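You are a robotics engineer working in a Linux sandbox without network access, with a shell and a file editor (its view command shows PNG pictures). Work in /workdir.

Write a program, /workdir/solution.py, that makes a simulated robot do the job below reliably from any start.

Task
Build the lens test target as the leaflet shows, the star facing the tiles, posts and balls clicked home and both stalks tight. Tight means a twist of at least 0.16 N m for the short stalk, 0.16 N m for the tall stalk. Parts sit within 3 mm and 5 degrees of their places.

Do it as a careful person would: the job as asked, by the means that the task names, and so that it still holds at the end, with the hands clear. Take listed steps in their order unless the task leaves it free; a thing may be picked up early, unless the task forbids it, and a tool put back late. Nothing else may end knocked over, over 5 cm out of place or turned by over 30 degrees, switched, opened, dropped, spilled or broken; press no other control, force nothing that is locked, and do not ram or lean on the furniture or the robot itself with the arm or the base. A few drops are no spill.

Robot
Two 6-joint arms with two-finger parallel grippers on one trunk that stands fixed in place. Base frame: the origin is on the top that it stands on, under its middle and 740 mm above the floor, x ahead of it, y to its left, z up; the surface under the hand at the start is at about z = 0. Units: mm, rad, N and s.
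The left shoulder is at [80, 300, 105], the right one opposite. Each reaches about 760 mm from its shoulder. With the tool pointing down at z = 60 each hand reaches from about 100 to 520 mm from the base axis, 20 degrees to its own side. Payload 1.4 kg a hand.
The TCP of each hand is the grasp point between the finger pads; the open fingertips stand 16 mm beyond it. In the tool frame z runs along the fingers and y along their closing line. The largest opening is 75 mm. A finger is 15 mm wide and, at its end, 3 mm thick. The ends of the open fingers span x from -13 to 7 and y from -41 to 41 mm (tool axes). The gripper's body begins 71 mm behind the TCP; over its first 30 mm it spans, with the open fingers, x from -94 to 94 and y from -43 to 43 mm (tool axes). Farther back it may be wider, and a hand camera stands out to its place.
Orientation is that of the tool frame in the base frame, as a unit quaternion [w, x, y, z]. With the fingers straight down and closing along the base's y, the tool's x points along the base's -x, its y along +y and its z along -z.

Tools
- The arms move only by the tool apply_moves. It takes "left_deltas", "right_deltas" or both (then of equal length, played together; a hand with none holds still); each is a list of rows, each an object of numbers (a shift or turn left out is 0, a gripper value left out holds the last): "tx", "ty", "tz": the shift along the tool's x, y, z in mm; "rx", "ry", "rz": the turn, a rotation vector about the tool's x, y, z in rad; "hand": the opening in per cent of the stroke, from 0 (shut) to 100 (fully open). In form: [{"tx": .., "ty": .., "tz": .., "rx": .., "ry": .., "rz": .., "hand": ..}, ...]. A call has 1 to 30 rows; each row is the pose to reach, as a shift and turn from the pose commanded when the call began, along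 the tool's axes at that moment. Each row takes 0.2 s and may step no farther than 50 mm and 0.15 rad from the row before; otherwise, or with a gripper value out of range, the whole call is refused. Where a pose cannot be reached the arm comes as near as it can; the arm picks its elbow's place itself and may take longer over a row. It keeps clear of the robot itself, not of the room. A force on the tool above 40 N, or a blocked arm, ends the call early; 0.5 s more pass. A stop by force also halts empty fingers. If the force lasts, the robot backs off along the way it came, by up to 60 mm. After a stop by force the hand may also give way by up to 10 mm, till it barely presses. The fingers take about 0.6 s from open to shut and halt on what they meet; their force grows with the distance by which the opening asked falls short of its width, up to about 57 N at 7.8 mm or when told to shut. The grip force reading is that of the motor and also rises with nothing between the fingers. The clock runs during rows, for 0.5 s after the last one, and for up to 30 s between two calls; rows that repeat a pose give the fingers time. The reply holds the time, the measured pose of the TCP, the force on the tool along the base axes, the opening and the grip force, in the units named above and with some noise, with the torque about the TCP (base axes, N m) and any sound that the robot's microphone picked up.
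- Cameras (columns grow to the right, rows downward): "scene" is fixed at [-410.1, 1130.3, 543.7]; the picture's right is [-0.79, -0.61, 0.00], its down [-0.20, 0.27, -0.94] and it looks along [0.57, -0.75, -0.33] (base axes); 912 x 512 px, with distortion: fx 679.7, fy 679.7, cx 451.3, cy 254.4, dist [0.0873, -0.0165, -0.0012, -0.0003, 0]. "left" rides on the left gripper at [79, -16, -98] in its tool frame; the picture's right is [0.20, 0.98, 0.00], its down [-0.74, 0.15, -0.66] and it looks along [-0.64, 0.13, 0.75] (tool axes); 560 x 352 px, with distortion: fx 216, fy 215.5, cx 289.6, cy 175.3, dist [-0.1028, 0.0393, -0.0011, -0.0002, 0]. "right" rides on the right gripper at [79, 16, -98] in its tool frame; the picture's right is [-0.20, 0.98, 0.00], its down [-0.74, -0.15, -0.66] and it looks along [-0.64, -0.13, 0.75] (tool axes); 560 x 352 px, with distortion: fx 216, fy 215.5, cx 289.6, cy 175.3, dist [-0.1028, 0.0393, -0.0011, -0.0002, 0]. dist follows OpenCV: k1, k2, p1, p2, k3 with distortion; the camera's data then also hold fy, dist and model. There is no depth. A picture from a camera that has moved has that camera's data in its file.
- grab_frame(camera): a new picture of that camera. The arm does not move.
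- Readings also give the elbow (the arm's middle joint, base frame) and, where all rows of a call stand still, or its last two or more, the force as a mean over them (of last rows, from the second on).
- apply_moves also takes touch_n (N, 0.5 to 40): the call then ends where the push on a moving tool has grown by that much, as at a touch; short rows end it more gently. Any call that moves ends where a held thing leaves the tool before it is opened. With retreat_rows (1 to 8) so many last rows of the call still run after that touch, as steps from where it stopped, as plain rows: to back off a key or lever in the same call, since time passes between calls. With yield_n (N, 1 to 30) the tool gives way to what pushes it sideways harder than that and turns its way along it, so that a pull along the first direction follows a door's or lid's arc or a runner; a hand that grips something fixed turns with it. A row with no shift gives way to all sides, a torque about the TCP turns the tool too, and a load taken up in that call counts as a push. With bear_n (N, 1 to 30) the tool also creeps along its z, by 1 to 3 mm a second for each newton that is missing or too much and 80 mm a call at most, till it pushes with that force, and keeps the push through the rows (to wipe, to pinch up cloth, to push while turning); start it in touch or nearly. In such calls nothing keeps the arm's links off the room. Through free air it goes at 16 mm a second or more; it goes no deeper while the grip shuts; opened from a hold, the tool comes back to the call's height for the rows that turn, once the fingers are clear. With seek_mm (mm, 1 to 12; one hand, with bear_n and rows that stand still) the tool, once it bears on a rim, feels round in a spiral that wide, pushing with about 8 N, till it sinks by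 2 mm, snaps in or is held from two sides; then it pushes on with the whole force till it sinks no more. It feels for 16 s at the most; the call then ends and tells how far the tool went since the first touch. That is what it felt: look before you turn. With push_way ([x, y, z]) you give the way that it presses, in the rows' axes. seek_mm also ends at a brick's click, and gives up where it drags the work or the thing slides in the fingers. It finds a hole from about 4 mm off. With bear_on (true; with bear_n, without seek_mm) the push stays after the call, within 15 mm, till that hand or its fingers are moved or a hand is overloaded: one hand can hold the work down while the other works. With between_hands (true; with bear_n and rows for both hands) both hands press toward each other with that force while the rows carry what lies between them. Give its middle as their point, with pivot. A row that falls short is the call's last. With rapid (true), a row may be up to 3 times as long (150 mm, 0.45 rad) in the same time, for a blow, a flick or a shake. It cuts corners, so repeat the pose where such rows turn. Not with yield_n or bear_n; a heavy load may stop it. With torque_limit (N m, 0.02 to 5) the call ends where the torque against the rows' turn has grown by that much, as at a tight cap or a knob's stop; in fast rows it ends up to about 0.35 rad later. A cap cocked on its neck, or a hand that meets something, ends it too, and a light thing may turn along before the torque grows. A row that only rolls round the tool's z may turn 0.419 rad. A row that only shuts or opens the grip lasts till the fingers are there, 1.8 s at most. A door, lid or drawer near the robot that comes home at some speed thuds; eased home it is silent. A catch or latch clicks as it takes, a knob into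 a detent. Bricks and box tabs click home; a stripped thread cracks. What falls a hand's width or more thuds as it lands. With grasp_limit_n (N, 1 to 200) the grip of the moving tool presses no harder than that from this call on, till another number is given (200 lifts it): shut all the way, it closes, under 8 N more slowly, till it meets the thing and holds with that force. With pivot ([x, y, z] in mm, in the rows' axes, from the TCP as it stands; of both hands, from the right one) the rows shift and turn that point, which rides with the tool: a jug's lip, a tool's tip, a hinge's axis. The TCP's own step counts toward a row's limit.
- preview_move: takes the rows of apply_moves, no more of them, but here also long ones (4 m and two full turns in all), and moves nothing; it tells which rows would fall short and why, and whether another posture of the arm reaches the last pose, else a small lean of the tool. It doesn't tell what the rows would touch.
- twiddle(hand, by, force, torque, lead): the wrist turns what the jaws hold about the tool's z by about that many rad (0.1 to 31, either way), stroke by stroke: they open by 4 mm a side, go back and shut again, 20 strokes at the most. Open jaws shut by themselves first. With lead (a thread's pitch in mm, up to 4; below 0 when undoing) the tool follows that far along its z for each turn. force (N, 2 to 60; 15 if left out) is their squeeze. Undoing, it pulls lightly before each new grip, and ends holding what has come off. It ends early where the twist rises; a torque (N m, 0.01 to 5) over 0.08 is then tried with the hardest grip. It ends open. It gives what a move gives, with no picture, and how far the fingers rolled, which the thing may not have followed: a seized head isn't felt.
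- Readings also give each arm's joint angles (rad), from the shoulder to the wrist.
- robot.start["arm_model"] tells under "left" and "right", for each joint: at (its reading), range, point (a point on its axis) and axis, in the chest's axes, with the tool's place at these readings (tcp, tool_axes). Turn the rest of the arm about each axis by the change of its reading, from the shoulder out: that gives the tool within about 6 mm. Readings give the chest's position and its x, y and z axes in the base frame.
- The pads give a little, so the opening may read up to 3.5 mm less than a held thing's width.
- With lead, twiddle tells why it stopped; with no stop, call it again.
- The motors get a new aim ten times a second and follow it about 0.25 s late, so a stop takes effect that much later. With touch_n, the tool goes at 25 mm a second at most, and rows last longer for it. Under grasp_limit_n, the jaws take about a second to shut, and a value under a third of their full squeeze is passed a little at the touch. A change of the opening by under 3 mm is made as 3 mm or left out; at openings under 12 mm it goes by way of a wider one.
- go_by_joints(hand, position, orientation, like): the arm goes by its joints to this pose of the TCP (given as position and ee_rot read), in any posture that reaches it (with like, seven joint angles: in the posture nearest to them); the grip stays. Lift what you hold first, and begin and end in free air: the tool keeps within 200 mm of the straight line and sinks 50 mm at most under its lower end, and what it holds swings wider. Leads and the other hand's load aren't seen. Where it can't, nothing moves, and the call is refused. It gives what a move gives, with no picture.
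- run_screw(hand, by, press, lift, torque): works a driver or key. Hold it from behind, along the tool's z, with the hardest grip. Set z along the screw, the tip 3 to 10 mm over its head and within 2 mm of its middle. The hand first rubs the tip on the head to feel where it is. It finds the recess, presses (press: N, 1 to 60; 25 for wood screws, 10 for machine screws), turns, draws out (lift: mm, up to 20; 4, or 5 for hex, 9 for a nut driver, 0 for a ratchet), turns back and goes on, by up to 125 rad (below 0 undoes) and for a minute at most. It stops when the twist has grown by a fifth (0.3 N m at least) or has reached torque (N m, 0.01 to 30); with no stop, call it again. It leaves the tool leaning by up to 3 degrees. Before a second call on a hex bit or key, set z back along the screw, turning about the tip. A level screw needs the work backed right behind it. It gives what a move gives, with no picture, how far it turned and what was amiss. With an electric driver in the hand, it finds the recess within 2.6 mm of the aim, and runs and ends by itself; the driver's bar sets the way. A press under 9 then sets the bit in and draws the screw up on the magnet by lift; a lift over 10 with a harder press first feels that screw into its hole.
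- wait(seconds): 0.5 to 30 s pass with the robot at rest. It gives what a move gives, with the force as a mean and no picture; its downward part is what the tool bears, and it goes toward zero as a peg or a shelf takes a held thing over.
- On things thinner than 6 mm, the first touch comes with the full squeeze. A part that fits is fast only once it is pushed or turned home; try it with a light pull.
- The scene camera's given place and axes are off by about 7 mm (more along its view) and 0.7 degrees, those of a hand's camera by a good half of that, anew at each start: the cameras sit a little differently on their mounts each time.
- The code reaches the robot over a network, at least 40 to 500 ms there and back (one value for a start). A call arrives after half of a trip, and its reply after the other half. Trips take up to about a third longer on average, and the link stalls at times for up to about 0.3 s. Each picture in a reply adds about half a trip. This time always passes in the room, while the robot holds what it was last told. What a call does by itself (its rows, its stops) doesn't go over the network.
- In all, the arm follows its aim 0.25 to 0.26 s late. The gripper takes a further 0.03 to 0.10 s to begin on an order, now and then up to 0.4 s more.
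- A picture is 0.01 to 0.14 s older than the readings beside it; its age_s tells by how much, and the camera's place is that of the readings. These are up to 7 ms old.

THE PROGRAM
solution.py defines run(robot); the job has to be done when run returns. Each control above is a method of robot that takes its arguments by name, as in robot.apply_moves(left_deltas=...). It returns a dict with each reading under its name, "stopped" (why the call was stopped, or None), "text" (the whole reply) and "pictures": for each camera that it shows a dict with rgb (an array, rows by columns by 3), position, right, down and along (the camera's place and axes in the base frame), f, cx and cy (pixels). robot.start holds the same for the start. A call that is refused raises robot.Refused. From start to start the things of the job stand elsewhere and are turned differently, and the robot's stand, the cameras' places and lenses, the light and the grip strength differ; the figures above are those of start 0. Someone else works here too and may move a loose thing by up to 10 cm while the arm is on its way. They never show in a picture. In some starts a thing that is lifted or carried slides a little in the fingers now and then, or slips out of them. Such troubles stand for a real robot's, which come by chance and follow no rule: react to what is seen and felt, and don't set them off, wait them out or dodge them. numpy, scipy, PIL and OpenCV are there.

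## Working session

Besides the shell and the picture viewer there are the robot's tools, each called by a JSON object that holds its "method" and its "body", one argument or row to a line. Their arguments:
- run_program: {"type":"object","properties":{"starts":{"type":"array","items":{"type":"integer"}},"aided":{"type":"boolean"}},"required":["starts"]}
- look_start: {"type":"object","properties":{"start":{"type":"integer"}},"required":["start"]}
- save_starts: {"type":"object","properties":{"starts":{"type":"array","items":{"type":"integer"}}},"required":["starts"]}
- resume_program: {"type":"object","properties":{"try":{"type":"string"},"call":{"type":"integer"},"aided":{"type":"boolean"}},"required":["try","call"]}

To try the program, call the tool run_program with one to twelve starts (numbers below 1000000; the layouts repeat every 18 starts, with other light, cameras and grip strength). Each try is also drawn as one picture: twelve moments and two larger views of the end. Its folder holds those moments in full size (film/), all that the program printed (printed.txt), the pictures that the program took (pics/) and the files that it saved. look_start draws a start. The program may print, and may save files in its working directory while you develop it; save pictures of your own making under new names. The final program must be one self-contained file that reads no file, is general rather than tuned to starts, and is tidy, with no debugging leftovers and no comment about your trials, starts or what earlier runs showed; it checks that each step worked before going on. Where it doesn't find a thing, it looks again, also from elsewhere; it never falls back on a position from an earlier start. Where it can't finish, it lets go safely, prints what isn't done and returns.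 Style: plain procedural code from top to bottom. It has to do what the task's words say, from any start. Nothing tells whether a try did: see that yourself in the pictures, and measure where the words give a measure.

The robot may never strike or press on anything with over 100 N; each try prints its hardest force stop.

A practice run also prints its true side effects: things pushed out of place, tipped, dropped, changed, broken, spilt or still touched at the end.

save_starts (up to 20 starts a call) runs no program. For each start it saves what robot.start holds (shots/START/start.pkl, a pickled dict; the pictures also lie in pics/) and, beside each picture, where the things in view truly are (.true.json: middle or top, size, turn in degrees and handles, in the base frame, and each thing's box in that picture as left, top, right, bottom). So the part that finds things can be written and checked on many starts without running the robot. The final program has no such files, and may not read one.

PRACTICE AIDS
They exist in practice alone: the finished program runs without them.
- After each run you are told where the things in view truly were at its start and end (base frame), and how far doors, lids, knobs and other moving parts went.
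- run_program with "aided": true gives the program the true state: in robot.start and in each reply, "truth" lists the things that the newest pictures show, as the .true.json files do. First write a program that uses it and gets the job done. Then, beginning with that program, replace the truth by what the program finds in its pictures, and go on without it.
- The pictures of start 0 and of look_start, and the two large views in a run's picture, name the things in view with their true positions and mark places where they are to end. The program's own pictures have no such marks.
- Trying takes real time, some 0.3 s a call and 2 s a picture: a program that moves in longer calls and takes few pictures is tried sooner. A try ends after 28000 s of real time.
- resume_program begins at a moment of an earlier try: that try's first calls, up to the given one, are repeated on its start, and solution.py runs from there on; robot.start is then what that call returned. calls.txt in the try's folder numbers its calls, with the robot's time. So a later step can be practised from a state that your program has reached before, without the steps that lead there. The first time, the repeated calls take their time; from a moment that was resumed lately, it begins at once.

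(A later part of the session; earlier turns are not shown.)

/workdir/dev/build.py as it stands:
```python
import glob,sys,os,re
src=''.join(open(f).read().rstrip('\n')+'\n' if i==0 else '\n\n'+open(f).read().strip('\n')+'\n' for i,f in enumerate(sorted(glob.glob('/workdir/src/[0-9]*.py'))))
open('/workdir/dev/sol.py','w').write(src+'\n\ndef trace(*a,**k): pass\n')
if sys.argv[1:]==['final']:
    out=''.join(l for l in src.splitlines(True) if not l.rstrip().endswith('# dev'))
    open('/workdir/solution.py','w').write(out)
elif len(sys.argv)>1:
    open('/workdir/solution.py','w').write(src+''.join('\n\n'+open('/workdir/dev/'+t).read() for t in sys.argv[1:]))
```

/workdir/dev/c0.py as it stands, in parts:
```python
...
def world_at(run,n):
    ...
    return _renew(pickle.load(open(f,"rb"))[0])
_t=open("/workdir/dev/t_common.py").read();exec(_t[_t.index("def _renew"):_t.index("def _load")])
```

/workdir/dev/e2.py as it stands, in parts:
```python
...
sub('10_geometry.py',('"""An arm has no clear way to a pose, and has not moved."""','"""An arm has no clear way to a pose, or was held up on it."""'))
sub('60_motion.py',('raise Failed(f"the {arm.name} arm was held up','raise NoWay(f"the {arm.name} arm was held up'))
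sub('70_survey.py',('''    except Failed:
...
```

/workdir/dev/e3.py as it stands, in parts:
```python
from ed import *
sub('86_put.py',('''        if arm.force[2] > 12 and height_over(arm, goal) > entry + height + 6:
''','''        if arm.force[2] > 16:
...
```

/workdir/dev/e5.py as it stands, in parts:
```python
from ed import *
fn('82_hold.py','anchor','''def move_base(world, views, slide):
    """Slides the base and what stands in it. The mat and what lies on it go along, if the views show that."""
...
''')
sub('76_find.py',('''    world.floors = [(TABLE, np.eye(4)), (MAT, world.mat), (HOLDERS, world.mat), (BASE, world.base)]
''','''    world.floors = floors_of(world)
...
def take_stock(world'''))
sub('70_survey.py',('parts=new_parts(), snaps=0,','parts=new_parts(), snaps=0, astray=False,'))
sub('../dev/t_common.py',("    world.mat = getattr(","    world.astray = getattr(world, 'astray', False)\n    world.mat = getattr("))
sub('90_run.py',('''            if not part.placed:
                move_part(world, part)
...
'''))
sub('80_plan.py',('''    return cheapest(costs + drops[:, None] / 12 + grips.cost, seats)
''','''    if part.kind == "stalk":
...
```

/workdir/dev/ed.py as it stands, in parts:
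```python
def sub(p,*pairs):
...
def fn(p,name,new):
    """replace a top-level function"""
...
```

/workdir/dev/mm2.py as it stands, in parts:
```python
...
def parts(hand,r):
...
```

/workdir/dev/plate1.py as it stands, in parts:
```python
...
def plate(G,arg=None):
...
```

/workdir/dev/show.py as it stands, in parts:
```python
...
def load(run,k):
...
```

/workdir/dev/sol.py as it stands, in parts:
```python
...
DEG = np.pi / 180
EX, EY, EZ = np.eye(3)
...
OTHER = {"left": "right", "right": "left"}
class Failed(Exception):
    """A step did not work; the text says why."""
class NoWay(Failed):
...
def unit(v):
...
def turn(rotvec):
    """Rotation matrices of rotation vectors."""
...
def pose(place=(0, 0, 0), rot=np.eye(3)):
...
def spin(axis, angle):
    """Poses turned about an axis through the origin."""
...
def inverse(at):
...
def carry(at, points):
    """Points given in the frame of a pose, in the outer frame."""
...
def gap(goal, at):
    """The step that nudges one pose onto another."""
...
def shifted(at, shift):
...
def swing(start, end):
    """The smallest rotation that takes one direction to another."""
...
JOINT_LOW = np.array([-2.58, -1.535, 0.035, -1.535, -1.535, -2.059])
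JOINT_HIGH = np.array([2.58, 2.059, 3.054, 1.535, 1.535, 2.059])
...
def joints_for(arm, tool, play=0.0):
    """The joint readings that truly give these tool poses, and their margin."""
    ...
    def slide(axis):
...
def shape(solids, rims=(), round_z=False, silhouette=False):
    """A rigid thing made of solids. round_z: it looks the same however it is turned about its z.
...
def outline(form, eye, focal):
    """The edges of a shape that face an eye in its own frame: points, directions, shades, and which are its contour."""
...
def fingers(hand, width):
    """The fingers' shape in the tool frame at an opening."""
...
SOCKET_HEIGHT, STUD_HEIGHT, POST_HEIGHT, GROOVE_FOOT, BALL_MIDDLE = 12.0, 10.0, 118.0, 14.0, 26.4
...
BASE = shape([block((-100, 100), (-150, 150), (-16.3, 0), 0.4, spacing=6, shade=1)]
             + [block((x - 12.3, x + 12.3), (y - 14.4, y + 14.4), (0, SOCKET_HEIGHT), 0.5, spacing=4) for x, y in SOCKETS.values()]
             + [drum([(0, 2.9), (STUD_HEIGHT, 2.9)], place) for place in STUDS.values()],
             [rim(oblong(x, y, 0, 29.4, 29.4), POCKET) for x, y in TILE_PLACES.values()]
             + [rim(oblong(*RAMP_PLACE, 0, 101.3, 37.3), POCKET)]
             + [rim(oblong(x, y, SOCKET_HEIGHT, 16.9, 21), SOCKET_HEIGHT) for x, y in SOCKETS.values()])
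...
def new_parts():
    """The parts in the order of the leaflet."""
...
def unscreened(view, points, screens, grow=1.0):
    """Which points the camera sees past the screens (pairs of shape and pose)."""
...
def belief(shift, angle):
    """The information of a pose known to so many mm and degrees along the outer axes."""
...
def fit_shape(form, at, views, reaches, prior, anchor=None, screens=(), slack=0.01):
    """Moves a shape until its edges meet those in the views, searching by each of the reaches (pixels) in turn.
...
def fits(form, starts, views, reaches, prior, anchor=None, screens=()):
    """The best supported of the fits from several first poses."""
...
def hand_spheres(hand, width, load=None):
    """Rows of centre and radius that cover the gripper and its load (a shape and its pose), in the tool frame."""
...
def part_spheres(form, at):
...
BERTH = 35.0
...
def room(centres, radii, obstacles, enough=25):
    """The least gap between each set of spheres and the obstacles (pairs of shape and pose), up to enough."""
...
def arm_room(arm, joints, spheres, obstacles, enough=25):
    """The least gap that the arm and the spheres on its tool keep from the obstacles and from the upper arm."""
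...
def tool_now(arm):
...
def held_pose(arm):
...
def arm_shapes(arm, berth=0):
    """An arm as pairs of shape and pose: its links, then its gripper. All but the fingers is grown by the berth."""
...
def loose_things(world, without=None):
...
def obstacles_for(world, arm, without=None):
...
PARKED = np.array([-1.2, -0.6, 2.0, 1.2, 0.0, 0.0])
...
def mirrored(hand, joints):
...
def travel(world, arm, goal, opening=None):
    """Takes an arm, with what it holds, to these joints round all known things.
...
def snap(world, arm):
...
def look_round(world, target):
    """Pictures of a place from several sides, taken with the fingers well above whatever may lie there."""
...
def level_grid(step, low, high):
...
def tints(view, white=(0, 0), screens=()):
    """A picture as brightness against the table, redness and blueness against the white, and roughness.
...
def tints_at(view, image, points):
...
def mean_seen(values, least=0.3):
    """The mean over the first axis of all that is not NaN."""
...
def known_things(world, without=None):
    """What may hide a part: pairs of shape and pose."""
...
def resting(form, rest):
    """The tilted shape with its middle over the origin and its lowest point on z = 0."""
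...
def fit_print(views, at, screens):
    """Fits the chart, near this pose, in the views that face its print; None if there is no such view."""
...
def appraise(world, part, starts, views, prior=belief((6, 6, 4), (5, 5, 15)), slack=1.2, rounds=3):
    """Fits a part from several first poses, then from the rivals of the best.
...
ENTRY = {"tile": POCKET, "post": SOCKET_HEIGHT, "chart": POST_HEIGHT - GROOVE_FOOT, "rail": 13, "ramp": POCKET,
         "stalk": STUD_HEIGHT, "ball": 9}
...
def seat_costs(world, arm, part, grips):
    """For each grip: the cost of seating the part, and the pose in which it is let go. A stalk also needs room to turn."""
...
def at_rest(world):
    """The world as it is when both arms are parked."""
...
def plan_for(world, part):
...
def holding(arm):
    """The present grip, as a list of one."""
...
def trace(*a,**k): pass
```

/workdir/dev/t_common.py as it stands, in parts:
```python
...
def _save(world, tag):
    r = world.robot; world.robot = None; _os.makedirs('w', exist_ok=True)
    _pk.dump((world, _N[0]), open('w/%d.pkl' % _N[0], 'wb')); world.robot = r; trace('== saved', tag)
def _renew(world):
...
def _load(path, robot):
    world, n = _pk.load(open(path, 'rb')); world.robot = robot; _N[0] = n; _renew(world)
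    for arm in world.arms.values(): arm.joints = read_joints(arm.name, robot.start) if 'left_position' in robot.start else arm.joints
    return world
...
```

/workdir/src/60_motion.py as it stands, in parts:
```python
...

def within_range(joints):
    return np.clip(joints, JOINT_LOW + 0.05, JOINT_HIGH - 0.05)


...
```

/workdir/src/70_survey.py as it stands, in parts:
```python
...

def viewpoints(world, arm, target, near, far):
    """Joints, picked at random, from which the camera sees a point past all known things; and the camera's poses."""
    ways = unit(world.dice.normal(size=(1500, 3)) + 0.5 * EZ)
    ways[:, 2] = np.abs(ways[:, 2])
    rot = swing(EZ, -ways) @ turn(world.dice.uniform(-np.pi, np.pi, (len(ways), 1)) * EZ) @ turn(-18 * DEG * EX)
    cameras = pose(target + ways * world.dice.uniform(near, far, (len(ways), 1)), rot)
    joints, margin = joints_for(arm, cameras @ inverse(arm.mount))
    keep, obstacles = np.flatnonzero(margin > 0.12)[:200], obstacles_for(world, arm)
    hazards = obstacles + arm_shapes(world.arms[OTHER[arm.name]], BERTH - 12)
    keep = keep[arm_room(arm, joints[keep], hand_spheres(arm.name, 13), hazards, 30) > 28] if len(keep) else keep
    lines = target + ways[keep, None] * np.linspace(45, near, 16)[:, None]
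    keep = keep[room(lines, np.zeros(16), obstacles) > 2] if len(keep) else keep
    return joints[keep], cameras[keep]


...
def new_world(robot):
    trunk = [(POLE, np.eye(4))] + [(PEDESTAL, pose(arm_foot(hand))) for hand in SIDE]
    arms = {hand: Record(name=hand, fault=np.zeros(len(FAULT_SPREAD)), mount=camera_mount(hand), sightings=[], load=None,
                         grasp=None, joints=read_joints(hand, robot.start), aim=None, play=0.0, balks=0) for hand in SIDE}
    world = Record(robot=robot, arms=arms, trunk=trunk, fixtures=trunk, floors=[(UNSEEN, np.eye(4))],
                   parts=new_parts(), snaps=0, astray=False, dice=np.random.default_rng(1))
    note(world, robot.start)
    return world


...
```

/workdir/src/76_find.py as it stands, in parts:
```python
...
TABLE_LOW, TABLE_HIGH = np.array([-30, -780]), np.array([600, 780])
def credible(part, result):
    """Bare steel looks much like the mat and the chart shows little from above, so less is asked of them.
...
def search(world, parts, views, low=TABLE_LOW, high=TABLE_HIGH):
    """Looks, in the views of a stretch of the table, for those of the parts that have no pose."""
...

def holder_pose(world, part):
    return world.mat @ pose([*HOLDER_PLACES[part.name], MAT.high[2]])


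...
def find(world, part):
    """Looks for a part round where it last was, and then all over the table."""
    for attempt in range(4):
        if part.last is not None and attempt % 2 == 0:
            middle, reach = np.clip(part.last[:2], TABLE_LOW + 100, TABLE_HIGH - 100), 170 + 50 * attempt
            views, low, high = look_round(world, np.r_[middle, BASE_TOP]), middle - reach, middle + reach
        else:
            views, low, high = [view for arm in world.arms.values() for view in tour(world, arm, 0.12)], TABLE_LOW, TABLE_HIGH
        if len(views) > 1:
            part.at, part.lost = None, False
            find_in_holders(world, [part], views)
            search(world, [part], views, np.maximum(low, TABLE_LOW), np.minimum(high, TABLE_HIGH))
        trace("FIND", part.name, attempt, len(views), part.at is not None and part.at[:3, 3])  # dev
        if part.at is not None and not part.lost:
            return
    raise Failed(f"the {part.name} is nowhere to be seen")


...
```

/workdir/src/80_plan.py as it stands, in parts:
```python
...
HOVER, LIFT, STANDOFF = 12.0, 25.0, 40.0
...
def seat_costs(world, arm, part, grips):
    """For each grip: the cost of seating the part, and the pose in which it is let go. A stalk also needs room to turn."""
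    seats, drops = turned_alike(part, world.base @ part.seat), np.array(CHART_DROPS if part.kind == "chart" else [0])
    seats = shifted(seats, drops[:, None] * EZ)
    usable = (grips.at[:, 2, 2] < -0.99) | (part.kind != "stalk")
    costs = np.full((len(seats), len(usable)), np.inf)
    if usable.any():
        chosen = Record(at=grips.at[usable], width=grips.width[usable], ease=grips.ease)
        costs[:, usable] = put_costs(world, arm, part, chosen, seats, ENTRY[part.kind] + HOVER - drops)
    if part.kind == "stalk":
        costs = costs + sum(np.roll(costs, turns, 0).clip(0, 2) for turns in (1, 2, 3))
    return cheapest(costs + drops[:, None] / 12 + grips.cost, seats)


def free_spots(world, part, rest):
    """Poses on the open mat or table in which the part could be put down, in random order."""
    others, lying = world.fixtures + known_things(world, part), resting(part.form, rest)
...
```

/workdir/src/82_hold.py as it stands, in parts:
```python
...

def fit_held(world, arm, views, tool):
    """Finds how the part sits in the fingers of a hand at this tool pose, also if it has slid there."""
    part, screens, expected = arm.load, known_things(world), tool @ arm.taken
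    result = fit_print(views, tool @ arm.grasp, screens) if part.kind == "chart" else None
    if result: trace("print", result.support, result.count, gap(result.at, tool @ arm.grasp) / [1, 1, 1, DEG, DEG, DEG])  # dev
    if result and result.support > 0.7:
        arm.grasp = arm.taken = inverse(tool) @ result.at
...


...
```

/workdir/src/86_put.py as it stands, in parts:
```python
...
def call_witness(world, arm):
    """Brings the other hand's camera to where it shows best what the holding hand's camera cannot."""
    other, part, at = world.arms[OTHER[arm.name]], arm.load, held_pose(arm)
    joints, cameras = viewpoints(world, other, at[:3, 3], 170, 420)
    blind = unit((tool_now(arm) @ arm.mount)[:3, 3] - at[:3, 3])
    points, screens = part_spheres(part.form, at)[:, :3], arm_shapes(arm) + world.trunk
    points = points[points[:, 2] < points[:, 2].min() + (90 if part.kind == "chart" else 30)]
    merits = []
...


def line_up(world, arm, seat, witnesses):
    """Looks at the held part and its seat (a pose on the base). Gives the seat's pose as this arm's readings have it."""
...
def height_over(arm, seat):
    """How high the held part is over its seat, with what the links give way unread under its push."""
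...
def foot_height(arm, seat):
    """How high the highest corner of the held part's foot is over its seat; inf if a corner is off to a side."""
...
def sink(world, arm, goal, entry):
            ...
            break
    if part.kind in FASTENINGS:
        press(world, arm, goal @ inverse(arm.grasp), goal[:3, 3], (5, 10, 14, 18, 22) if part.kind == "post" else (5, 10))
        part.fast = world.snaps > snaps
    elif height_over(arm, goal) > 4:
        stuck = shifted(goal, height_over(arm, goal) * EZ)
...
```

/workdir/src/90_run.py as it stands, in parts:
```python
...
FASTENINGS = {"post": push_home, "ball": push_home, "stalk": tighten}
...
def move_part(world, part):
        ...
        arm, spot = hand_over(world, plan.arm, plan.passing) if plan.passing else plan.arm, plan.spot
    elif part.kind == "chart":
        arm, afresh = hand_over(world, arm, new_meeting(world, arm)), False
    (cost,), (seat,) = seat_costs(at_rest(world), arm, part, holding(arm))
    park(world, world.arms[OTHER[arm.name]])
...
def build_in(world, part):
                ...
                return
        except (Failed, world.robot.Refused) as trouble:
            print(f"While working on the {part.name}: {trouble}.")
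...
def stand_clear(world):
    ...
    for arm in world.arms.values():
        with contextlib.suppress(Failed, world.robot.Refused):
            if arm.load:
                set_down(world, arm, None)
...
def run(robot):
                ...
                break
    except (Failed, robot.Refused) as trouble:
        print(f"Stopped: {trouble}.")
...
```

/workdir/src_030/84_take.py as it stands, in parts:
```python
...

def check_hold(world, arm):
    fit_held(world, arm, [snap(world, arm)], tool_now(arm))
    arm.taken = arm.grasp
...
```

```bash
cd /workdir/dev; cp -r ../src ../src_032; python3 - <<'EOF'
from ed import *
sub('60_motion.py',('''def within_range(joints):
    return np.clip(joints, JOINT_LOW + 0.05, JOINT_HIGH - 0.05)''','''def within_range(joints):
    """The nearest joints that keep off their ends and leave the elbow bent."""
    return np.clip(joints, JOINT_LOW + [0.05, 0.05, 0.6, 0.05, 0.05, 0.05], JOINT_HIGH - 0.05)'''))
fn('82_hold.py','fit_held','''def slides_of(part, tool, at):
    """Poses to which a held part may have swung or slid between the pads: near ones and far ones."""
    down = tool[:3, :3] @ unit(0.01 * EZ - tool[2, :3] * [1, 0, 1])
    hinge = pose(carry(at, BALL_MIDDLE * EZ) if part.kind == "ball" else tool[:3, 3])
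    swung = hinge @ spin(tool[:3, 1], np.array([0, -7, 7, -20, 20, -35, 35, -50, 50]) * DEG) @ inverse(hinge) @ at
    far = swung[3:] if part.kind == "ball" else [shifted(start, slide * down) for start in swung[:3] for slide in (14, 20, 26)]
    return [*swung[:3], *(shifted(at, slide * down) for slide in (-4, 4, 9))], far


def fit_held(world, arm, views, tool):
    """Finds how the part sits in the fingers of a hand at this tool pose, also if it has slid there.
    The hand's own camera sees the chart edge on, which is too little to tell a slide."""
    part, screens, expected = arm.load, known_things(world), tool @ arm.taken
    result = fit_print(views, tool @ arm.grasp, screens) if part.kind == "chart" else None
    if result: trace("print", result.support, result.count, gap(result.at, tool @ arm.grasp) / [1, 1, 1, DEG, DEG, DEG])  # dev
    if result and result.support > 0.7:
        arm.grasp = arm.taken = inverse(tool) @ result.at
        return
    axes = np.kron(np.eye(2), tool[:3, :3])
    held = axes @ belief((2, 0.5, 2), (1, 3, 1)) @ axes.T if len(views) > 1 else belief(0.5, 0.6)
    result = fit_shape(part.form, tool @ arm.grasp, views, (4, 3, 2, 2), held, expected, screens)
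    free = axes @ belief((5, 0.5, 5), (25, 25, 25) if part.kind == "ball" else (1, 10, 1)) @ axes.T
    nears, fars = slides_of(part, tool, expected)
    slid = fits(part.form, nears, views, (7, 5, 3, 2), free, expected, screens) if part.kind != "chart" or len(views) > 1 else result
    if part.kind not in ("tile", "chart"):
        far = fits(part.form, fars, views, (7, 5, 3, 2), free, None, screens)
        trace("far", far.support, gap(far.at, expected) / [1, 1, 1, DEG, DEG, DEG])  # dev
        slid = far if far.support > slid.support + 0.08 else slid
    trace("in hand", result.support, result.count, gap(result.at, expected) / [1, 1, 1, DEG, DEG, DEG], "free", slid.support, gap(slid.at, expected) / [1, 1, 1, DEG, DEG, DEG], view=views[0], items=[(part.form, slid.at), (part.form, result.at)])  # dev
    if slid.support > max(result.support + 0.03 if len(views) > 1 else result.support * 1.15 + 0.08, 0.3):
        result, arm.taken = slid, inverse(tool) @ slid.at
        trace("SLID")  # dev
    arm.grasp = inverse(tool) @ result.at
''')
sub('84_take.py',('''def check_hold(world, arm):
    fit_held(world, arm, [snap(world, arm)], tool_now(arm))''','''def check_hold(world, arm, witnesses=()):
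    fit_held(world, arm, [snap(world, one) for one in (arm, *witnesses)], tool_now(arm))'''))
sub('86_put.py',('''    points, screens = part_spheres(part.form, at)[:, :3], arm_shapes(arm) + world.trunk
''','''    points, screens = part_spheres(part.form, at)[:, :3], arm_shapes(arm) + world.trunk + loose_things(world)
    screens += [(shape([piece]), at) for piece in part.form.solids if piece.ball]
'''),('''    if part.kind in FASTENINGS:
        return part.fast or height_over(arm, goal) < 4
    return part.kind == "tile" and height_over(arm, goal) < 3.3 or foot_height(arm, line_up(world, arm, seat, witnesses)) < 0.65 * entry
''','''    if part.fast or part.kind == "tile" and height_over(arm, goal) < 3.3:
        return True
    return foot_height(arm, line_up(world, arm, seat, witnesses)) < 0.65 * entry
'''))
sub('80_plan.py',('''    """For each grip: the cost of seating the part, and the pose in which it is let go. A stalk also needs room to turn."""''',
'''    """For each grip: the cost of seating the part, and the pose in which it is let go.
    A stalk also needs room to turn, and a ball's neck should be in the camera's clear sight."""'''),
('''        costs = costs + sum(np.roll(costs, turns, 0).clip(0, 2) for turns in (1, 2, 3))
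''','''        costs = costs + sum(np.roll(costs, turns, 0).clip(0, 2) for turns in (1, 2, 3))
    if part.kind == "ball":
        cameras = carry(seats[:, None] @ grips.at, arm.mount[:3, 3])[..., None, :]
        sights = cameras + np.linspace(0, 0.7, 6)[:, None] * (seats[0, :3, 3] + HOVER * EZ - cameras)
        costs = costs + 3 - room(sights, np.linspace(35, 8, 6), loose_things(world, part), 9).clip(0) / 3
'''))
sub('90_run.py',('''    elif part.kind == "chart":
''','''    elif part.kind == "chart":
        check_hold(world, arm, call_witness(world, arm))
'''))
sub('76_find.py',('''def holder_pose(world, part):''','''def search_plate(world, part, views):
    """Looks for a part on the plate. As both may have the same colour, the places are ranked by their edges alone."""
    form, grid = part.form, carry(world.base, level_grid(5, BASE.low, BASE.high).reshape(-1, 3))
    images = [np.minimum(tints(view, screens=loose_things(world))[..., 3:], 0.04) for view in views]
    poses = [spin(EZ, yaw) @ resting(form, rest) for rest in part.rests for yaw in np.arange(0, 2 * np.pi, 9 / form.radius)]
    scores, starts = [], []
    for at in poses:
        edges = [carry(at, outline(form, carry(inverse(at), view.at[:3, 3] - world.base[:3, 3]), view.lens[0])[0]) for view in views]
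        scores.append(mean_seen(np.vstack([tints_at(view, image, grid + edge[::1 + len(edge) // 30, None])[..., 0]
                                           for view, image, edge in zip(views, images, edges)]), 15))
    best, which = np.max(scores, 0), np.argmax(scores, 0)
    for _ in range(12):
        starts.append(shifted(poses[which[best.argmax()]], grid[best.argmax()]))
        best[np.linalg.norm(grid - grid[best.argmax()], axis=1) < 12] = 0
    result = appraise(world, part, starts, views)
    trace("plate", part.name, result.score, result.support, result.score and result.at[:3, 3])  # dev
    part.at = result.at if credible(part, result) or result.support > 0.55 and result.score > 0.1 else None


def holder_pose(world, part):'''),
('''            search(world, [part], views, np.maximum(low, TABLE_LOW), np.minimum(high, TABLE_HIGH))
''','''            search(world, [part], views, np.maximum(low, TABLE_LOW), np.minimum(high, TABLE_HIGH))
            if part.at is None:
                search_plate(world, part, views[:8])
'''))
EOF
python3 build.py; export OMP_NUM_THREADS=1; cat > fb.py <<'EOF'
from c0 import *
from show import load
from viz import *
import time,re
sol.trace=lambda *a,**k: print('   ',*a)
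def views_of(w,run,ks):
    out=[]
    for k in ks:
        v,items,tool=load(run,k);patch=w.base@inverse(items[0][1]);v.at=patch@v.at;v.screens=[(v.screens[0][0],patch@tool)];out.append(v)
    return out
if __name__=='__main__':
  w=world_at('032_start38',898)
  for ks in ((206,207,208,209),(211,212,213,214)):
    p=w.parts[17];p.at=None;V=views_of(w,'032_start38',ks);t=time.time();search_plate(w,p,V);print(p.at is not None and carry(inverse(w.base)@p.at,BALL_MIDDLE*EZ),time.time()-t)
    keep=p.at
    for i in (0,1,2,5,8,13,14,15):
        q=w.parts[i];old=q.at;q.at=None;t=time.time();search_plate(w,q,V);print(q.name,q.at is not None and q.at[:3,3]-old[:3,3],round(time.time()-t,1));q.at=old
    # false positives
    for i in (1,9,17,16,2):
        import copy
        q=copy.copy(w.parts[i]);q.at=None;search_plate(w,q,V);print('none expected',q.name,q.at is not None and q.at[:3,3])
EOF
python3 fb.py
```

```text
    plate grey ball 0.25350245759269613 0.6517748925714962 [ 470.87 -121.     31.97]
[ 69.98 130.56  18.06] 3.267873525619507
    plate black tile 0.3051379843945445 0.748022753517233 [ 299.47 -393.08   21.04]
black tile [-104.21  -79.86    0.04] 1.3
    plate grey tile 0.5228072127103511 0.748022753517233 [ 299.47 -393.08   21.04]
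grey tile [-103.95 -125.86    0.04] 1.3
    plate white tile 0.667575328081461 0.9133701379523459 [ 403.61 -221.14   21.2 ]
white tile [0.44 0.08 0.2 ] 1.4
    plate teal tile 0.762040746331864 0.9531155323661387 [ 356.67 -222.03   21.18]
teal tile [-0.5  -0.56  0.18] 1.0
    plate red tile 0.7762674503559973 0.9279740335543021 [ 310.78 -222.01   21.48]
red tile [-0.39 -0.28  0.48] 1.1
    plate ramp 0.41565723362841883 0.7818667473072468 [ 351.52 -381.55   19.94]
ramp [ 0.46 -0.04 -1.06] 3.9
    plate short stalk 0.3258180752869404 0.7554703624719294 [ 316.49 -154.96   28.67]
short stalk [-0.31  0.14  0.67] 1.5
    plate tall stalk 0.20134981484754705 0.7254991018144662 [ 389.94 -154.51   27.66]
tall stalk [ 0.14  0.18 -0.34] 2.4
    plate grey tile 0.5228072127103511 0.748022753517233 [ 299.47 -393.08   21.04]
none expected grey tile [ 299.47 -393.08   21.04]
    plate right post 0.1401073708388679 0.462405351340014 [ 502.07 -117.26   30.77]
none expected right post [ 502.07 -117.26   30.77]
    plate grey ball 0.12451923719105056 0.46458320250955315 [ 464.42 -386.02   38.05]
none expected grey ball False
    plate mirror ball 0.22057998562061668 0.7317042667359331 [ 420.23 -434.15   42.02]
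none expected mirror ball [ 420.23 -434.15   42.02]
    plate white tile 0.16364500846087807 0.748022753517233 [ 299.47 -393.08   21.04]
none expected white tile [ 299.47 -393.08   21.04]
    plate grey ball 0.2854867040696786 0.7378775521348858 [ 483.94 -133.89   35.62]
[ 73.81 131.44  14.53] 3.1077136993408203
    plate black tile 0.24259810143609994 0.8415160845211027 [ 401.6  -309.48   24.64]
black tile [-2.08  3.74  3.64] 1.9
    plate grey tile 0.514744715948185 0.7279860721120048 [ 298.83 -388.26   22.53]
grey tile [-104.6  -121.04    1.53] 1.3
    plate white tile 0.6670527947478102 0.9109369683155047 [ 403.52 -221.62   21.22]
white tile [ 0.35 -0.4   0.22] 1.4
    plate teal tile 0.7425125106668986 0.9276064519624169 [ 356.29 -221.57   21.89]
teal tile [-0.88 -0.1   0.89] 1.0
    plate red tile 0.7546918576857381 0.9447877097156565 [ 310.84 -221.86   21.66]
red tile [-0.33 -0.14  0.66] 1.1
    plate ramp 0.39543674957630165 0.7492583718134189 [ 351.77 -382.89   18.97]
ramp [ 0.71 -1.39 -2.03] 3.7
    plate short stalk 0.127269969471081 0.3432802359125929 [ 471.02 -133.57   28.77]
short stalk False 1.9
    plate tall stalk 0.2452614413106427 0.7570259718169919 [ 389.46 -154.51   28.34]
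tall stalk [-0.34  0.17  0.34] 2.4
    plate grey tile 0.514744715948185 0.7279860721120048 [ 298.83 -388.26   22.53]
none expected grey tile [ 298.83 -388.26   22.53]
    plate right post 0.141501279731376 0.36044255115409224 [ 494.69 -308.13   33.  ]
none expected right post [ 494.69 -308.13   33.  ]
    plate grey ball 0.10420412624024203 0.4603401634553407 [ 436.08 -419.4    23.29]
none expected grey ball False
    plate mirror ball 0.1891882458641254 0.46799934362926354 [ 460.27 -360.33   41.27]
none expected mirror ball False
    plate white tile 0.1711078183555717 0.7279860721120048 [ 298.83 -388.26   22.53]
none expected white tile [ 298.83 -388.26   22.53]
```

```bash
cd /workdir/dev; python3 - <<'EOF'
from ed import *
sub('76_find.py',('''            if part.at is None:
                search_plate(world, part, views[:8])
''',''),
('''    raise Failed(f"the {part.name} is nowhere to be seen")
''','''    part.at, part.lost = None, False
    search_plate(world, part, look_round(world, carry(world.base, 20 * EZ)))
    if part.at is None:
        raise Failed(f"the {part.name} is nowhere to be seen")
'''),('''    """Looks for a part round where it last was, and then all over the table."""''','''    """Looks for a part round where it last was, then all over the table, and at last on the plate."""'''))
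fn('76_find.py','search_plate','''def search_plate(world, part, views):
    """Looks for a part on the plate. As both may have the same colour, the places are ranked by their edges alone."""
    form, grid, others = part.form, carry(world.base, level_grid(5, BASE.low, BASE.high).reshape(-1, 3)), loose_things(world)
    images = [np.minimum(tints(view, screens=others)[..., 3:], 0.04) for view in views]
    poses = [spin(EZ, yaw) @ resting(form, rest) for rest in part.rests for yaw in np.arange(0, 2 * np.pi, 9 / form.radius)]
    scores, starts = np.zeros((len(poses), len(grid))), []
    for at, row in zip(poses, scores) if len(views) > 1 else ():
        edges = [carry(at, outline(form, carry(inverse(at), view.at[:3, 3] - world.base[:3, 3]), view.lens[0])[0]) for view in views]
        row += mean_seen(np.vstack([tints_at(view, image, grid + edge[::1 + len(edge) // 30, None])[..., 0]
                                    for view, image, edge in zip(views, images, edges)]), 15)
        spheres = part_spheres(form, at)
        row *= room(grid[:, None] + spheres[:, :3], spheres[:, 3], others, 1) > -3
    while len(starts) < 12 and scores.any():
        which, cell = np.unravel_index(scores.argmax(), scores.shape)
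        starts.append(shifted(poses[which], grid[cell]))
        scores[:, np.linalg.norm(grid - grid[cell], axis=1) < 12] = 0
    result = appraise(world, part, starts, views, belief((6, 6, 1.5), (5, 5, 15)))
    trace("plate", part.name, result.score, result.support, result.score and result.at[:3, 3])  # dev
    if result.support > 0.55 and result.score > 0.13:
        part.at = result.at
''')
EOF
python3 build.py; export OMP_NUM_THREADS=1; python3 fb.py | grep -v "^    plate"
```

```text
[ 69.53 130.45  18.65] 5.778400659561157
black tile [-4.69  6.46  6.03] 2.8
grey tile False 3.2
white tile [-0.7   0.45  2.65] 3.0
teal tile [-1.24 -0.13  2.33] 2.6
red tile [-0.74 -0.01  2.54] 2.6
ramp [ 3.53 -2.27 -1.62] 32.8
short stalk [-0.27  0.1   0.48] 4.9
tall stalk [ 0.13  0.18 -0.28] 9.3
none expected grey tile False
none expected right post False
none expected grey ball [ 451.58 -411.32   23.74]
none expected mirror ball [ 457.02 -423.84   40.36]
none expected white tile [ 436.06 -426.78   23.4 ]
[ 73.02 131.33  16.38] 4.333817958831787
black tile [-3.18  4.7   5.3 ] 3.0
grey tile [-2.47  1.68  3.74] 3.1
white tile [-1.06  0.19  3.1 ] 3.0
teal tile [-2.25  0.64  3.92] 2.5
red tile [-0.86  1.11  3.89] 2.4
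ramp [ 0.71 -1.47 -1.71] 31.1
short stalk False 5.8
tall stalk [-0.1   0.32  0.04] 9.5
none expected grey tile False
none expected right post False
none expected grey ball False
none expected mirror ball False
none expected white tile False
```

```bash
cd /workdir/dev; python3 - <<'EOF'
from ed import *
sub('76_find.py',('''    form, grid, others = part.form, carry(world.base, level_grid(5, BASE.low, BASE.high).reshape(-1, 3)), loose_things(world)
''','''    form, grid, others = part.form, carry(world.base, level_grid(5, BASE.low, BASE.high).reshape(-1, 3)), known_things(world)[1:]
'''),('belief((6, 6, 1.5), (5, 5, 15))','belief((6, 6, 2.5), (5, 5, 15))'))
sub('90_run.py',('except (Failed, world.robot.Refused) as trouble:','except world.mishaps as trouble:'),
('''        with contextlib.suppress(Failed, world.robot.Refused):
            if arm.load:''','''        with contextlib.suppress(*world.mishaps):
            if arm.load:'''),
('''        with contextlib.suppress(Failed, world.robot.Refused):
            park''','''        with contextlib.suppress(*world.mishaps):
            park'''),
('except (Failed, robot.Refused) as trouble:','except world.mishaps as trouble:'))
sub('70_survey.py',('''                   parts=new_parts(), snaps=0, astray=False, dice=np.random.default_rng(1))''',
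'''                   parts=new_parts(), snaps=0, astray=False, dice=np.random.default_rng(1), mishaps=(Failed, robot.Refused, ValueError))'''))
s=open('t_common.py').read()
s=s.replace("r = world.robot; world.robot = None;","r, m = world.robot, world.mishaps; world.robot = world.mishaps = None;").replace("world.robot = r; trace('== saved', tag)","world.robot, world.mishaps = r, m; trace('== saved', tag)")
s=s.replace("world.robot = robot; _N[0] = n;","world.robot = robot; world.mishaps = (Failed, robot.Refused, ValueError); _N[0] = n;")
open('t_common.py','w').write(s)
EOF
python3 build.py; export OMP_NUM_THREADS=1; cat > p3.py <<'EOF'
# ball plans and witnesses offline
from c0 import *
import re
def fake_travel(world,arm,goal,opening=None): arm.joints=goal
sol.travel=fake_travel
for run in sys.argv[1:]:
  for d in sorted(glob.glob(f'/workdir/runs/{run}*')):
    run=d.split('/')[-1];seen=set()
    for l in open(d+'/trace.txt'):
        m=re.match(r'(\d+) == saved (\w+ ball)',l)
        if not m or m.group(2) in seen: continue
        seen.add(m.group(2));w=world_at(run,int(m.group(1)));p=[p for p in w.parts if p.name==m.group(2)][0]
        if p.at is None: continue
        for a in w.arms.values(): a.joints=mirrored(a.name,PARKED)
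        try: plan=plan_for(w,p)
        except Failed as e: print(run,e);continue
        arm=plan.arm;txt='%s %s %s %.1f %s'%(run,p.name,arm.name,plan.cost,'spot' if plan.spot is not None else 'direct')
        if plan.spot is None:
            arm.load,arm.grasp,arm.width=p,plan.grasp,37;p.at=None
            (c,),(seat,)=seat_costs(at_rest(w),arm,p,holding(arm));at=shifted(seat,21*EZ)
            arm.joints=joints_for(arm,at@inverse(arm.grasp))[0];cam=(tool_now(arm)@arm.mount)[:3,3];s0=unit(cam-at[:3,3])
            gapc=room(cam[None,None]-21*EZ,np.zeros(1),loose_things(w),99)[0]
            txt+=' seat %.1f own el %.0f cam room %.0f'%(c,np.arcsin(s0[2])/DEG,gapc)
            for _ in range(2):
                o=call_witness(w,arm)
                if o: cam=(tool_now(o[0])@o[0].mount)[:3,3];s=unit(cam-at[:3,3]);txt+=' | el %.0f az %.0f d %.0f'%(np.arcsin(s[2])/DEG,np.arccos(unit(s[:2])@unit(s0[:2]))/DEG,np.linalg.norm(cam-at[:3,3]))
        print(txt,flush=True)
EOF
python3 p3.py 032 030 027 026
```

```text
032_start36 mirror ball right 0.6 direct seat 0.0 own el 14 cam room 65 | el 40 az 83 d 214
032_start36 grey ball right 1.0 direct seat 0.0 own el -6 cam room 57 | el 22 az 75 d 237 | el 20 az 65 d 219
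032_start38 grey ball right 1.0 direct seat 0.0 own el -5 cam room 57 | el 23 az 52 d 229 | el 24 az 52 d 215
032_start39 mirror ball right 0.6 direct seat 0.0 own el 13 cam room 65 | el 58 az 119 d 223
032_start39 grey ball left 1.2 direct seat 0.4 own el 70 cam room 99 | el 27 az 136 d 223 | el 29 az 176 d 213
032_start40 mirror ball right 0.8 direct seat 0.0 own el 3 cam room 99 | el 16 az 74 d 212 | el 25 az 45 d 211
032_start40 grey ball right 1.6 direct seat 2.8 own el 83 cam room 99
032_start46 mirror ball right 2.1 direct seat 0.0 own el 14 cam room 99 | el 28 az 37 d 221 | el 29 az 59 d 266
032_start46 grey ball right 1.0 direct seat 0.0 own el -7 cam room 56 | el 21 az 55 d 215 | el 24 az 105 d 243
030_start31 mirror ball right 0.8 direct seat 0.0 own el 4 cam room 99 | el 25 az 74 d 245 | el 30 az 43 d 254
030_start31 grey ball right 0.7 direct seat 0.0 own el 14 cam room 74 | el 19 az 71 d 210 | el 17 az 86 d 217
030_start33 mirror ball left 6.6 spot
030_start33 grey ball right 0.8 direct seat 0.0 own el 4 cam room 63 | el 31 az 74 d 217 | el 17 az 112 d 217
030_start35 mirror ball right 0.7 direct seat 0.0 own el 13 cam room 99 | el 44 az 107 d 198 | el 9 az 75 d 229
027_start21 mirror ball right 0.6 direct seat 0.0 own el 13 cam room 63
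027_start21 grey ball left 0.2 direct seat 0.0 own el 41 cam room 99 | el 25 az 90 d 225 | el 21 az 117 d 208
027_start23 mirror ball right 0.8 direct seat 0.0 own el 4 cam room 99 | el 29 az 58 d 241 | el 23 az 74 d 256
027_start23 grey ball right 0.6 direct seat 0.0 own el 14 cam room 78 | el 19 az 65 d 286 | el 24 az 108 d 272
027_start24 mirror ball right 0.8 direct seat 0.0 own el 4 cam room 99 | el 35 az 62 d 227 | el 46 az 97 d 197
027_start24 grey ball right 0.6 direct seat 0.0 own el 14 cam room 79 | el 24 az 114 d 260 | el 23 az 66 d 294
027_start25 mirror ball left 0.4 direct seat 0.0 own el 84 cam room 99 | el 20 az 165 d 255 | el 19 az 157 d 319
026_start18 mirror ball right 1.0 direct seat 0.0 own el -6 cam room 99 | el 44 az 69 d 194 | el 40 az 73 d 217
```

```bash
cd /workdir/dev; python3 - <<'EOF'
from ed import *
fn('70_survey.py','viewpoints','''def viewpoints(world, arm, target, near, far, count=200, aside=0):
    """Up to so many sets of joints, picked at random, from which the camera sees a point past all known things; and the camera's poses.
    The point shows above the fingers, by up to an angle aside of the picture's middle."""
    ways = unit(world.dice.normal(size=(10 * count, 3)) + 0.5 * EZ)
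    ways[:, 2] = np.abs(ways[:, 2])
    rolls, pans = world.dice.uniform(-1, 1, (2, len(ways), 1))
    rot = swing(EZ, -ways) @ turn(np.pi * rolls * EZ) @ turn(aside * pans * EY) @ turn(-18 * DEG * EX)
    cameras = pose(target + ways * world.dice.uniform(near, far, (len(ways), 1)), rot)
    joints, margin = joints_for(arm, cameras @ inverse(arm.mount))
    keep, obstacles = np.flatnonzero(margin > 0.12)[:count], obstacles_for(world, arm)
    hazards = obstacles + arm_shapes(world.arms[OTHER[arm.name]], BERTH - 12)
    keep = keep[arm_room(arm, joints[keep], hand_spheres(arm.name, 13), hazards, 30) > 28] if len(keep) else keep
    lines = target + ways[keep, None] * np.linspace(45, near, 16)[:, None]
    keep = keep[room(lines, np.zeros(16), obstacles) > 2] if len(keep) else keep
    return joints[keep], cameras[keep]
''')
sub('86_put.py',('viewpoints(world, other, at[:3, 3], 170, 420)','viewpoints(world, other, at[:3, 3], 170, 400, 1200, 30 * DEG)'))
EOF
python3 build.py; export OMP_NUM_THREADS=1; sed -i 's/o=call_witness(w,arm)/t=time.time();o=call_witness(w,arm);txt+=" t%.1f"%(time.time()-t)/; s/^import re/import re,time/' p3.py; /usr/bin/time -v python3 p3.py 032 030 027 026 2>&1 | grep "ball\|Maximum res"
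```

```text
(no output)
```

```bash
cd /workdir/dev; export OMP_NUM_THREADS=1; python3 p3.py 032 030 027 026 2>&1 | tail -30
```

```text
032_start36 mirror ball right 0.6 direct seat 0.0 own el 14 cam room 65 t0.5 | el 25 az 115 d 226 t0.5 | el 25 az 132 d 202
032_start36 grey ball right 1.0 direct seat 0.0 own el -6 cam room 57 t0.5 | el 23 az 104 d 239 t0.5 | el 23 az 113 d 193
032_start38 grey ball right 1.0 direct seat 0.0 own el -5 cam room 57 t1.0 | el 22 az 101 d 182 t1.1 | el 24 az 105 d 192
032_start39 mirror ball right 0.6 direct seat 0.0 own el 13 cam room 65 t0.5 | el 19 az 98 d 205 t0.6 | el 24 az 105 d 199
032_start39 grey ball left 1.2 direct seat 0.4 own el 70 cam room 99 t0.9 | el 25 az 176 d 181 t0.9 | el 28 az 165 d 180
032_start40 mirror ball right 0.8 direct seat 0.0 own el 3 cam room 99 t0.8 | el 20 az 70 d 242 t0.8 | el 25 az 59 d 171
032_start40 grey ball right 1.6 direct seat 2.8 own el 83 cam room 99 t0.8 | el 21 az 137 d 193 t0.8 | el 22 az 143 d 172
032_start46 mirror ball right 2.1 direct seat 0.0 own el 14 cam room 99 t1.0 | el 25 az 71 d 172 t0.9 | el 24 az 51 d 201
032_start46 grey ball right 1.0 direct seat 0.0 own el -7 cam room 56 t1.0 | el 23 az 100 d 195 t1.0 | el 22 az 100 d 207
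030_start31 mirror ball right 0.8 direct seat 0.0 own el 4 cam room 99 t0.8 | el 23 az 64 d 201 t0.8 | el 20 az 96 d 189
030_start31 grey ball right 0.7 direct seat 0.0 own el 14 cam room 74 t0.9 | el 24 az 108 d 193 t0.8 | el 25 az 106 d 239
030_start33 mirror ball left 6.6 spot
030_start33 grey ball right 0.8 direct seat 0.0 own el 4 cam room 63 t0.7 | el 21 az 98 d 200 t0.7 | el 24 az 98 d 195
030_start35 mirror ball right 0.7 direct seat 0.0 own el 13 cam room 99 t0.6 | el 22 az 105 d 258 t0.7 | el 23 az 95 d 215
027_start21 mirror ball right 0.6 direct seat 0.0 own el 13 cam room 63 t0.7 | el 25 az 114 d 180 t0.7 | el 22 az 123 d 192
027_start21 grey ball left 0.2 direct seat 0.0 own el 41 cam room 99 t0.9 | el 25 az 128 d 187 t0.9 | el 24 az 112 d 252
027_start23 mirror ball right 0.8 direct seat 0.0 own el 4 cam room 99 t0.9 | el 21 az 109 d 199 t0.8 | el 22 az 78 d 214
027_start23 grey ball right 0.6 direct seat 0.0 own el 14 cam room 78 t0.9 | el 20 az 102 d 186 t0.8 | el 22 az 66 d 179
027_start24 mirror ball right 0.8 direct seat 0.0 own el 4 cam room 99 t0.7 | el 23 az 96 d 206 t0.7 | el 15 az 79 d 226
027_start24 grey ball right 0.6 direct seat 0.0 own el 14 cam room 79 t0.8 | el 22 az 116 d 175 t0.7 | el 24 az 108 d 205
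027_start25 mirror ball left 0.4 direct seat 0.0 own el 84 cam room 99 t0.8 | el 19 az 135 d 241 t0.9 | el 20 az 155 d 267
026_start18 mirror ball right 1.0 direct seat 0.0 own el -6 cam room 99 t0.6 | el 23 az 104 d 199 t0.6 | el 25 az 108 d 225
```

```bash
cd /workdir/dev; python3 - <<'EOF'
from ed import *
fn('86_put.py','call_witness','''def call_witness(world, arm):
    """Brings the other hand's camera to where it shows best what the holding hand's camera cannot, clear of that hand's way down."""
    other, part, at = world.arms[OTHER[arm.name]], arm.load, held_pose(arm)
    joints, cameras = viewpoints(world, other, at[:3, 3], 185, 400, 1200, 30 * DEG)
    lowered = [(form, shifted(place, -share * (ENTRY[part.kind] + HOVER) * EZ))
               for form, place in arm_shapes(arm, BERTH) + [(part.form, at)] for share in (0.5, 1)]
    clear = arm_room(other, joints, hand_spheres(other.name, 13), lowered) > 12 if len(joints) else []
    joints, cameras, blind = joints[clear], cameras[clear], unit((tool_now(arm) @ arm.mount)[:3, 3] - at[:3, 3])
    points, screens = part_spheres(part.form, at)[:, :3], arm_shapes(arm) + world.trunk + loose_things(world)
    points = points[points[:, 2] < points[:, 2].min() + (90 if part.kind == "chart" else 30)]
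    screens += [(shape([piece]), at) for piece in part.form.solids if piece.ball]
    merits = []
    for camera in cameras:
        sight, local = camera[:3, 3] - at[:3, 3], carry(inverse(camera), points)
        seen = unscreened(Record(at=camera), points, screens + [(fingers(other.name, 13), camera @ inverse(other.mount))])
        seen &= (np.abs(local[:, :2]) < local[:, 2:] * (1.1, 0.75)).all(1)
        across = 1 - max((unit(sight) @ blind) ** 2, (unit(sight) @ at[:3, 1]) ** 2 * (part.kind == "rail"))
        if part.kind == "chart":
            across = np.interp(-unit(sight) @ at[:3, 0], (0.35, 0.6, 0.8, 1), (0, 1, 1, 0.6))
        merits.append(seen.mean() ** 3 * across * np.interp(unit(sight)[2], (0.15, 0.4, 0.6, 1), (0.1, 1, 1, 0.2)) / np.linalg.norm(sight))
    for index in np.argsort(merits)[::-1][:3]:
        with contextlib.suppress(NoWay):
            travel(world, other, joints[index], 13)
            return [other]
    return []
''')
EOF
python3 build.py; export OMP_NUM_THREADS=1; cat p2.py; python3 p3.py 032 2>&1 | tail -30
```

```text
# planning only: goes through all parts with a kinematic arm
from p0 import *
import sol
from c0 import _renew
def follow(world,arm,curve,opening=None,pace=0):
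    arm.joints=arm.aim=curve[-1]
    if opening: arm.width=opening
sol.follow=follow
def put(arm,tool): arm.joints=arm.aim=joints_for(arm,tool)[0]
for n in map(int,sys.argv[1:]):
    w=prep(n);_renew(w);out=[];t=time.time()
    for a in w.arms.values(): a.width=13;a.load=None
    for p in w.parts:
        if p.at is None: p.at=w.base@p.seat;continue
        if p.kind=='tile': p.at=w.base@p.seat;continue
        stage='plan'
        try:
            pl=plan_for(w,p)
            if pl.spot is not None: p.at=pl.spot;pl=plan_for(w,p)
            arm=pl.arm;stage='park';park(w,w.arms[OTHER[arm.name]]);stage='go'
            travel(w,arm,joints_for(arm,backed(p.at@pl.grip,pl.standoff))[0],pl.opening)
            put(arm,shifted(p.at@pl.grip,LIFT*EZ));arm.load,arm.grasp,arm.width,p.at=p,pl.grasp,pl.width,None
            if pl.passing:
                stage='meet';carry_to(w,arm,pl.passing.at);tk=w.arms[OTHER[arm.name]];g=p.grips.at[pl.passing.second];wd=p.grips.width[pl.passing.second]
                p.at=pl.passing.at;stage='taker';travel(w,tk,joints_for(tk,backed(p.at@g,standoff(p,g)))[0],wd+WIDE_GAP)
                put(tk,p.at@g);tk.load,tk.grasp,tk.width,p.at=p,inverse(g),wd,None
                put(arm,backed(tool_now(arm),standoff(p,inverse(arm.grasp))));arm.load=None;arm.width+=8
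                stage='giver';travel(w,arm,mirrored(arm.name,PARKED));arm=tk
            (c,),(seat,)=seat_costs(at_rest(w),arm,p,holding(arm));s=''
            if p.kind=='stalk':
                turns=roll_range(at_rest(w),arm,seat);seat=seat@spin(EZ,turns[0]);s='r%d'%(np.ptp(turns)/DEG)
            entry=(w.base@p.seat)[2,3]+ENTRY[p.kind]-seat[2,3]
            stage='carry';carry_to(w,arm,shifted(seat,(entry+HOVER)*EZ));stage='wit'
            W=call_witness(w,arm)
            if W: s+=' w%d'%np.linalg.norm((tool_now(W[0])@W[0].mount)[:3,3]-held_pose(arm)[:3,3])
            else: s+=' NOWIT'
            put(arm,seat@inverse(arm.grasp))
            if W and p.kind=='stalk': stage='witpark';travel(w,W[0],mirrored(W[0].name,PARKED))
            put(arm,backed(tool_now(arm),30));arm.load=None;arm.width+=8;p.at=nearest_alike(p,w.base@p.seat,seat)
            if W and p.kind!='stalk': stage='witpark';travel(w,W[0],mirrored(W[0].name,PARKED))
            out.append(p.name[:2]+p.kind[:1]+':'+arm.name[0].upper()+'>'*bool(pl.passing)+s)
        except Failed as e:
            out.append('%s FAIL %s'%(p.name,stage))
            for a in w.arms.values(): a.load=None;a.joints=mirrored(a.name,PARKED)
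        p.at=w.base@p.seat
    print(n,'%ds'%(time.time()-t),w.base[:2,3].round(),', '.join(out),flush=True)
032_start36 mirror ball right 0.6 direct seat 0.0 own el 14 cam room 65 t0.4 | el 25 az 115 d 237 t0.5 | el 24 az 108 d 191
032_start36 grey ball right 1.0 direct seat 0.0 own el -6 cam room 57 t0.5 | el 25 az 113 d 221 t0.5 | el 23 az 113 d 207
032_start38 grey ball right 1.0 direct seat 0.0 own el -5 cam room 57 t1.1 | el 22 az 101 d 197 t1.2 | el 24 az 105 d 206
032_start39 mirror ball right 0.6 direct seat 0.0 own el 13 cam room 65 t0.4 | el 19 az 98 d 218 t0.5 | el 24 az 105 d 212
032_start39 grey ball left 1.2 direct seat 0.4 own el 70 cam room 99 t1.0 | el 30 az 160 d 203 t1.0 | el 24 az 145 d 194
032_start40 mirror ball right 0.8 direct seat 0.0 own el 3 cam room 99 t0.7 | el 26 az 121 d 214 t0.7 | el 25 az 59 d 186
032_start40 grey ball right 1.6 direct seat 2.8 own el 83 cam room 99 t0.7 | el 26 az 152 d 235 t0.8 | el 22 az 143 d 187
032_start46 mirror ball right 2.1 direct seat 0.0 own el 14 cam room 99 t0.9 | el 30 az 81 d 191 t0.8 | el 23 az 110 d 213
032_start46 grey ball right 1.0 direct seat 0.0 own el -7 cam room 56 t1.0 | el 23 az 100 d 208 t1.0 | el 22 az 100 d 220
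```

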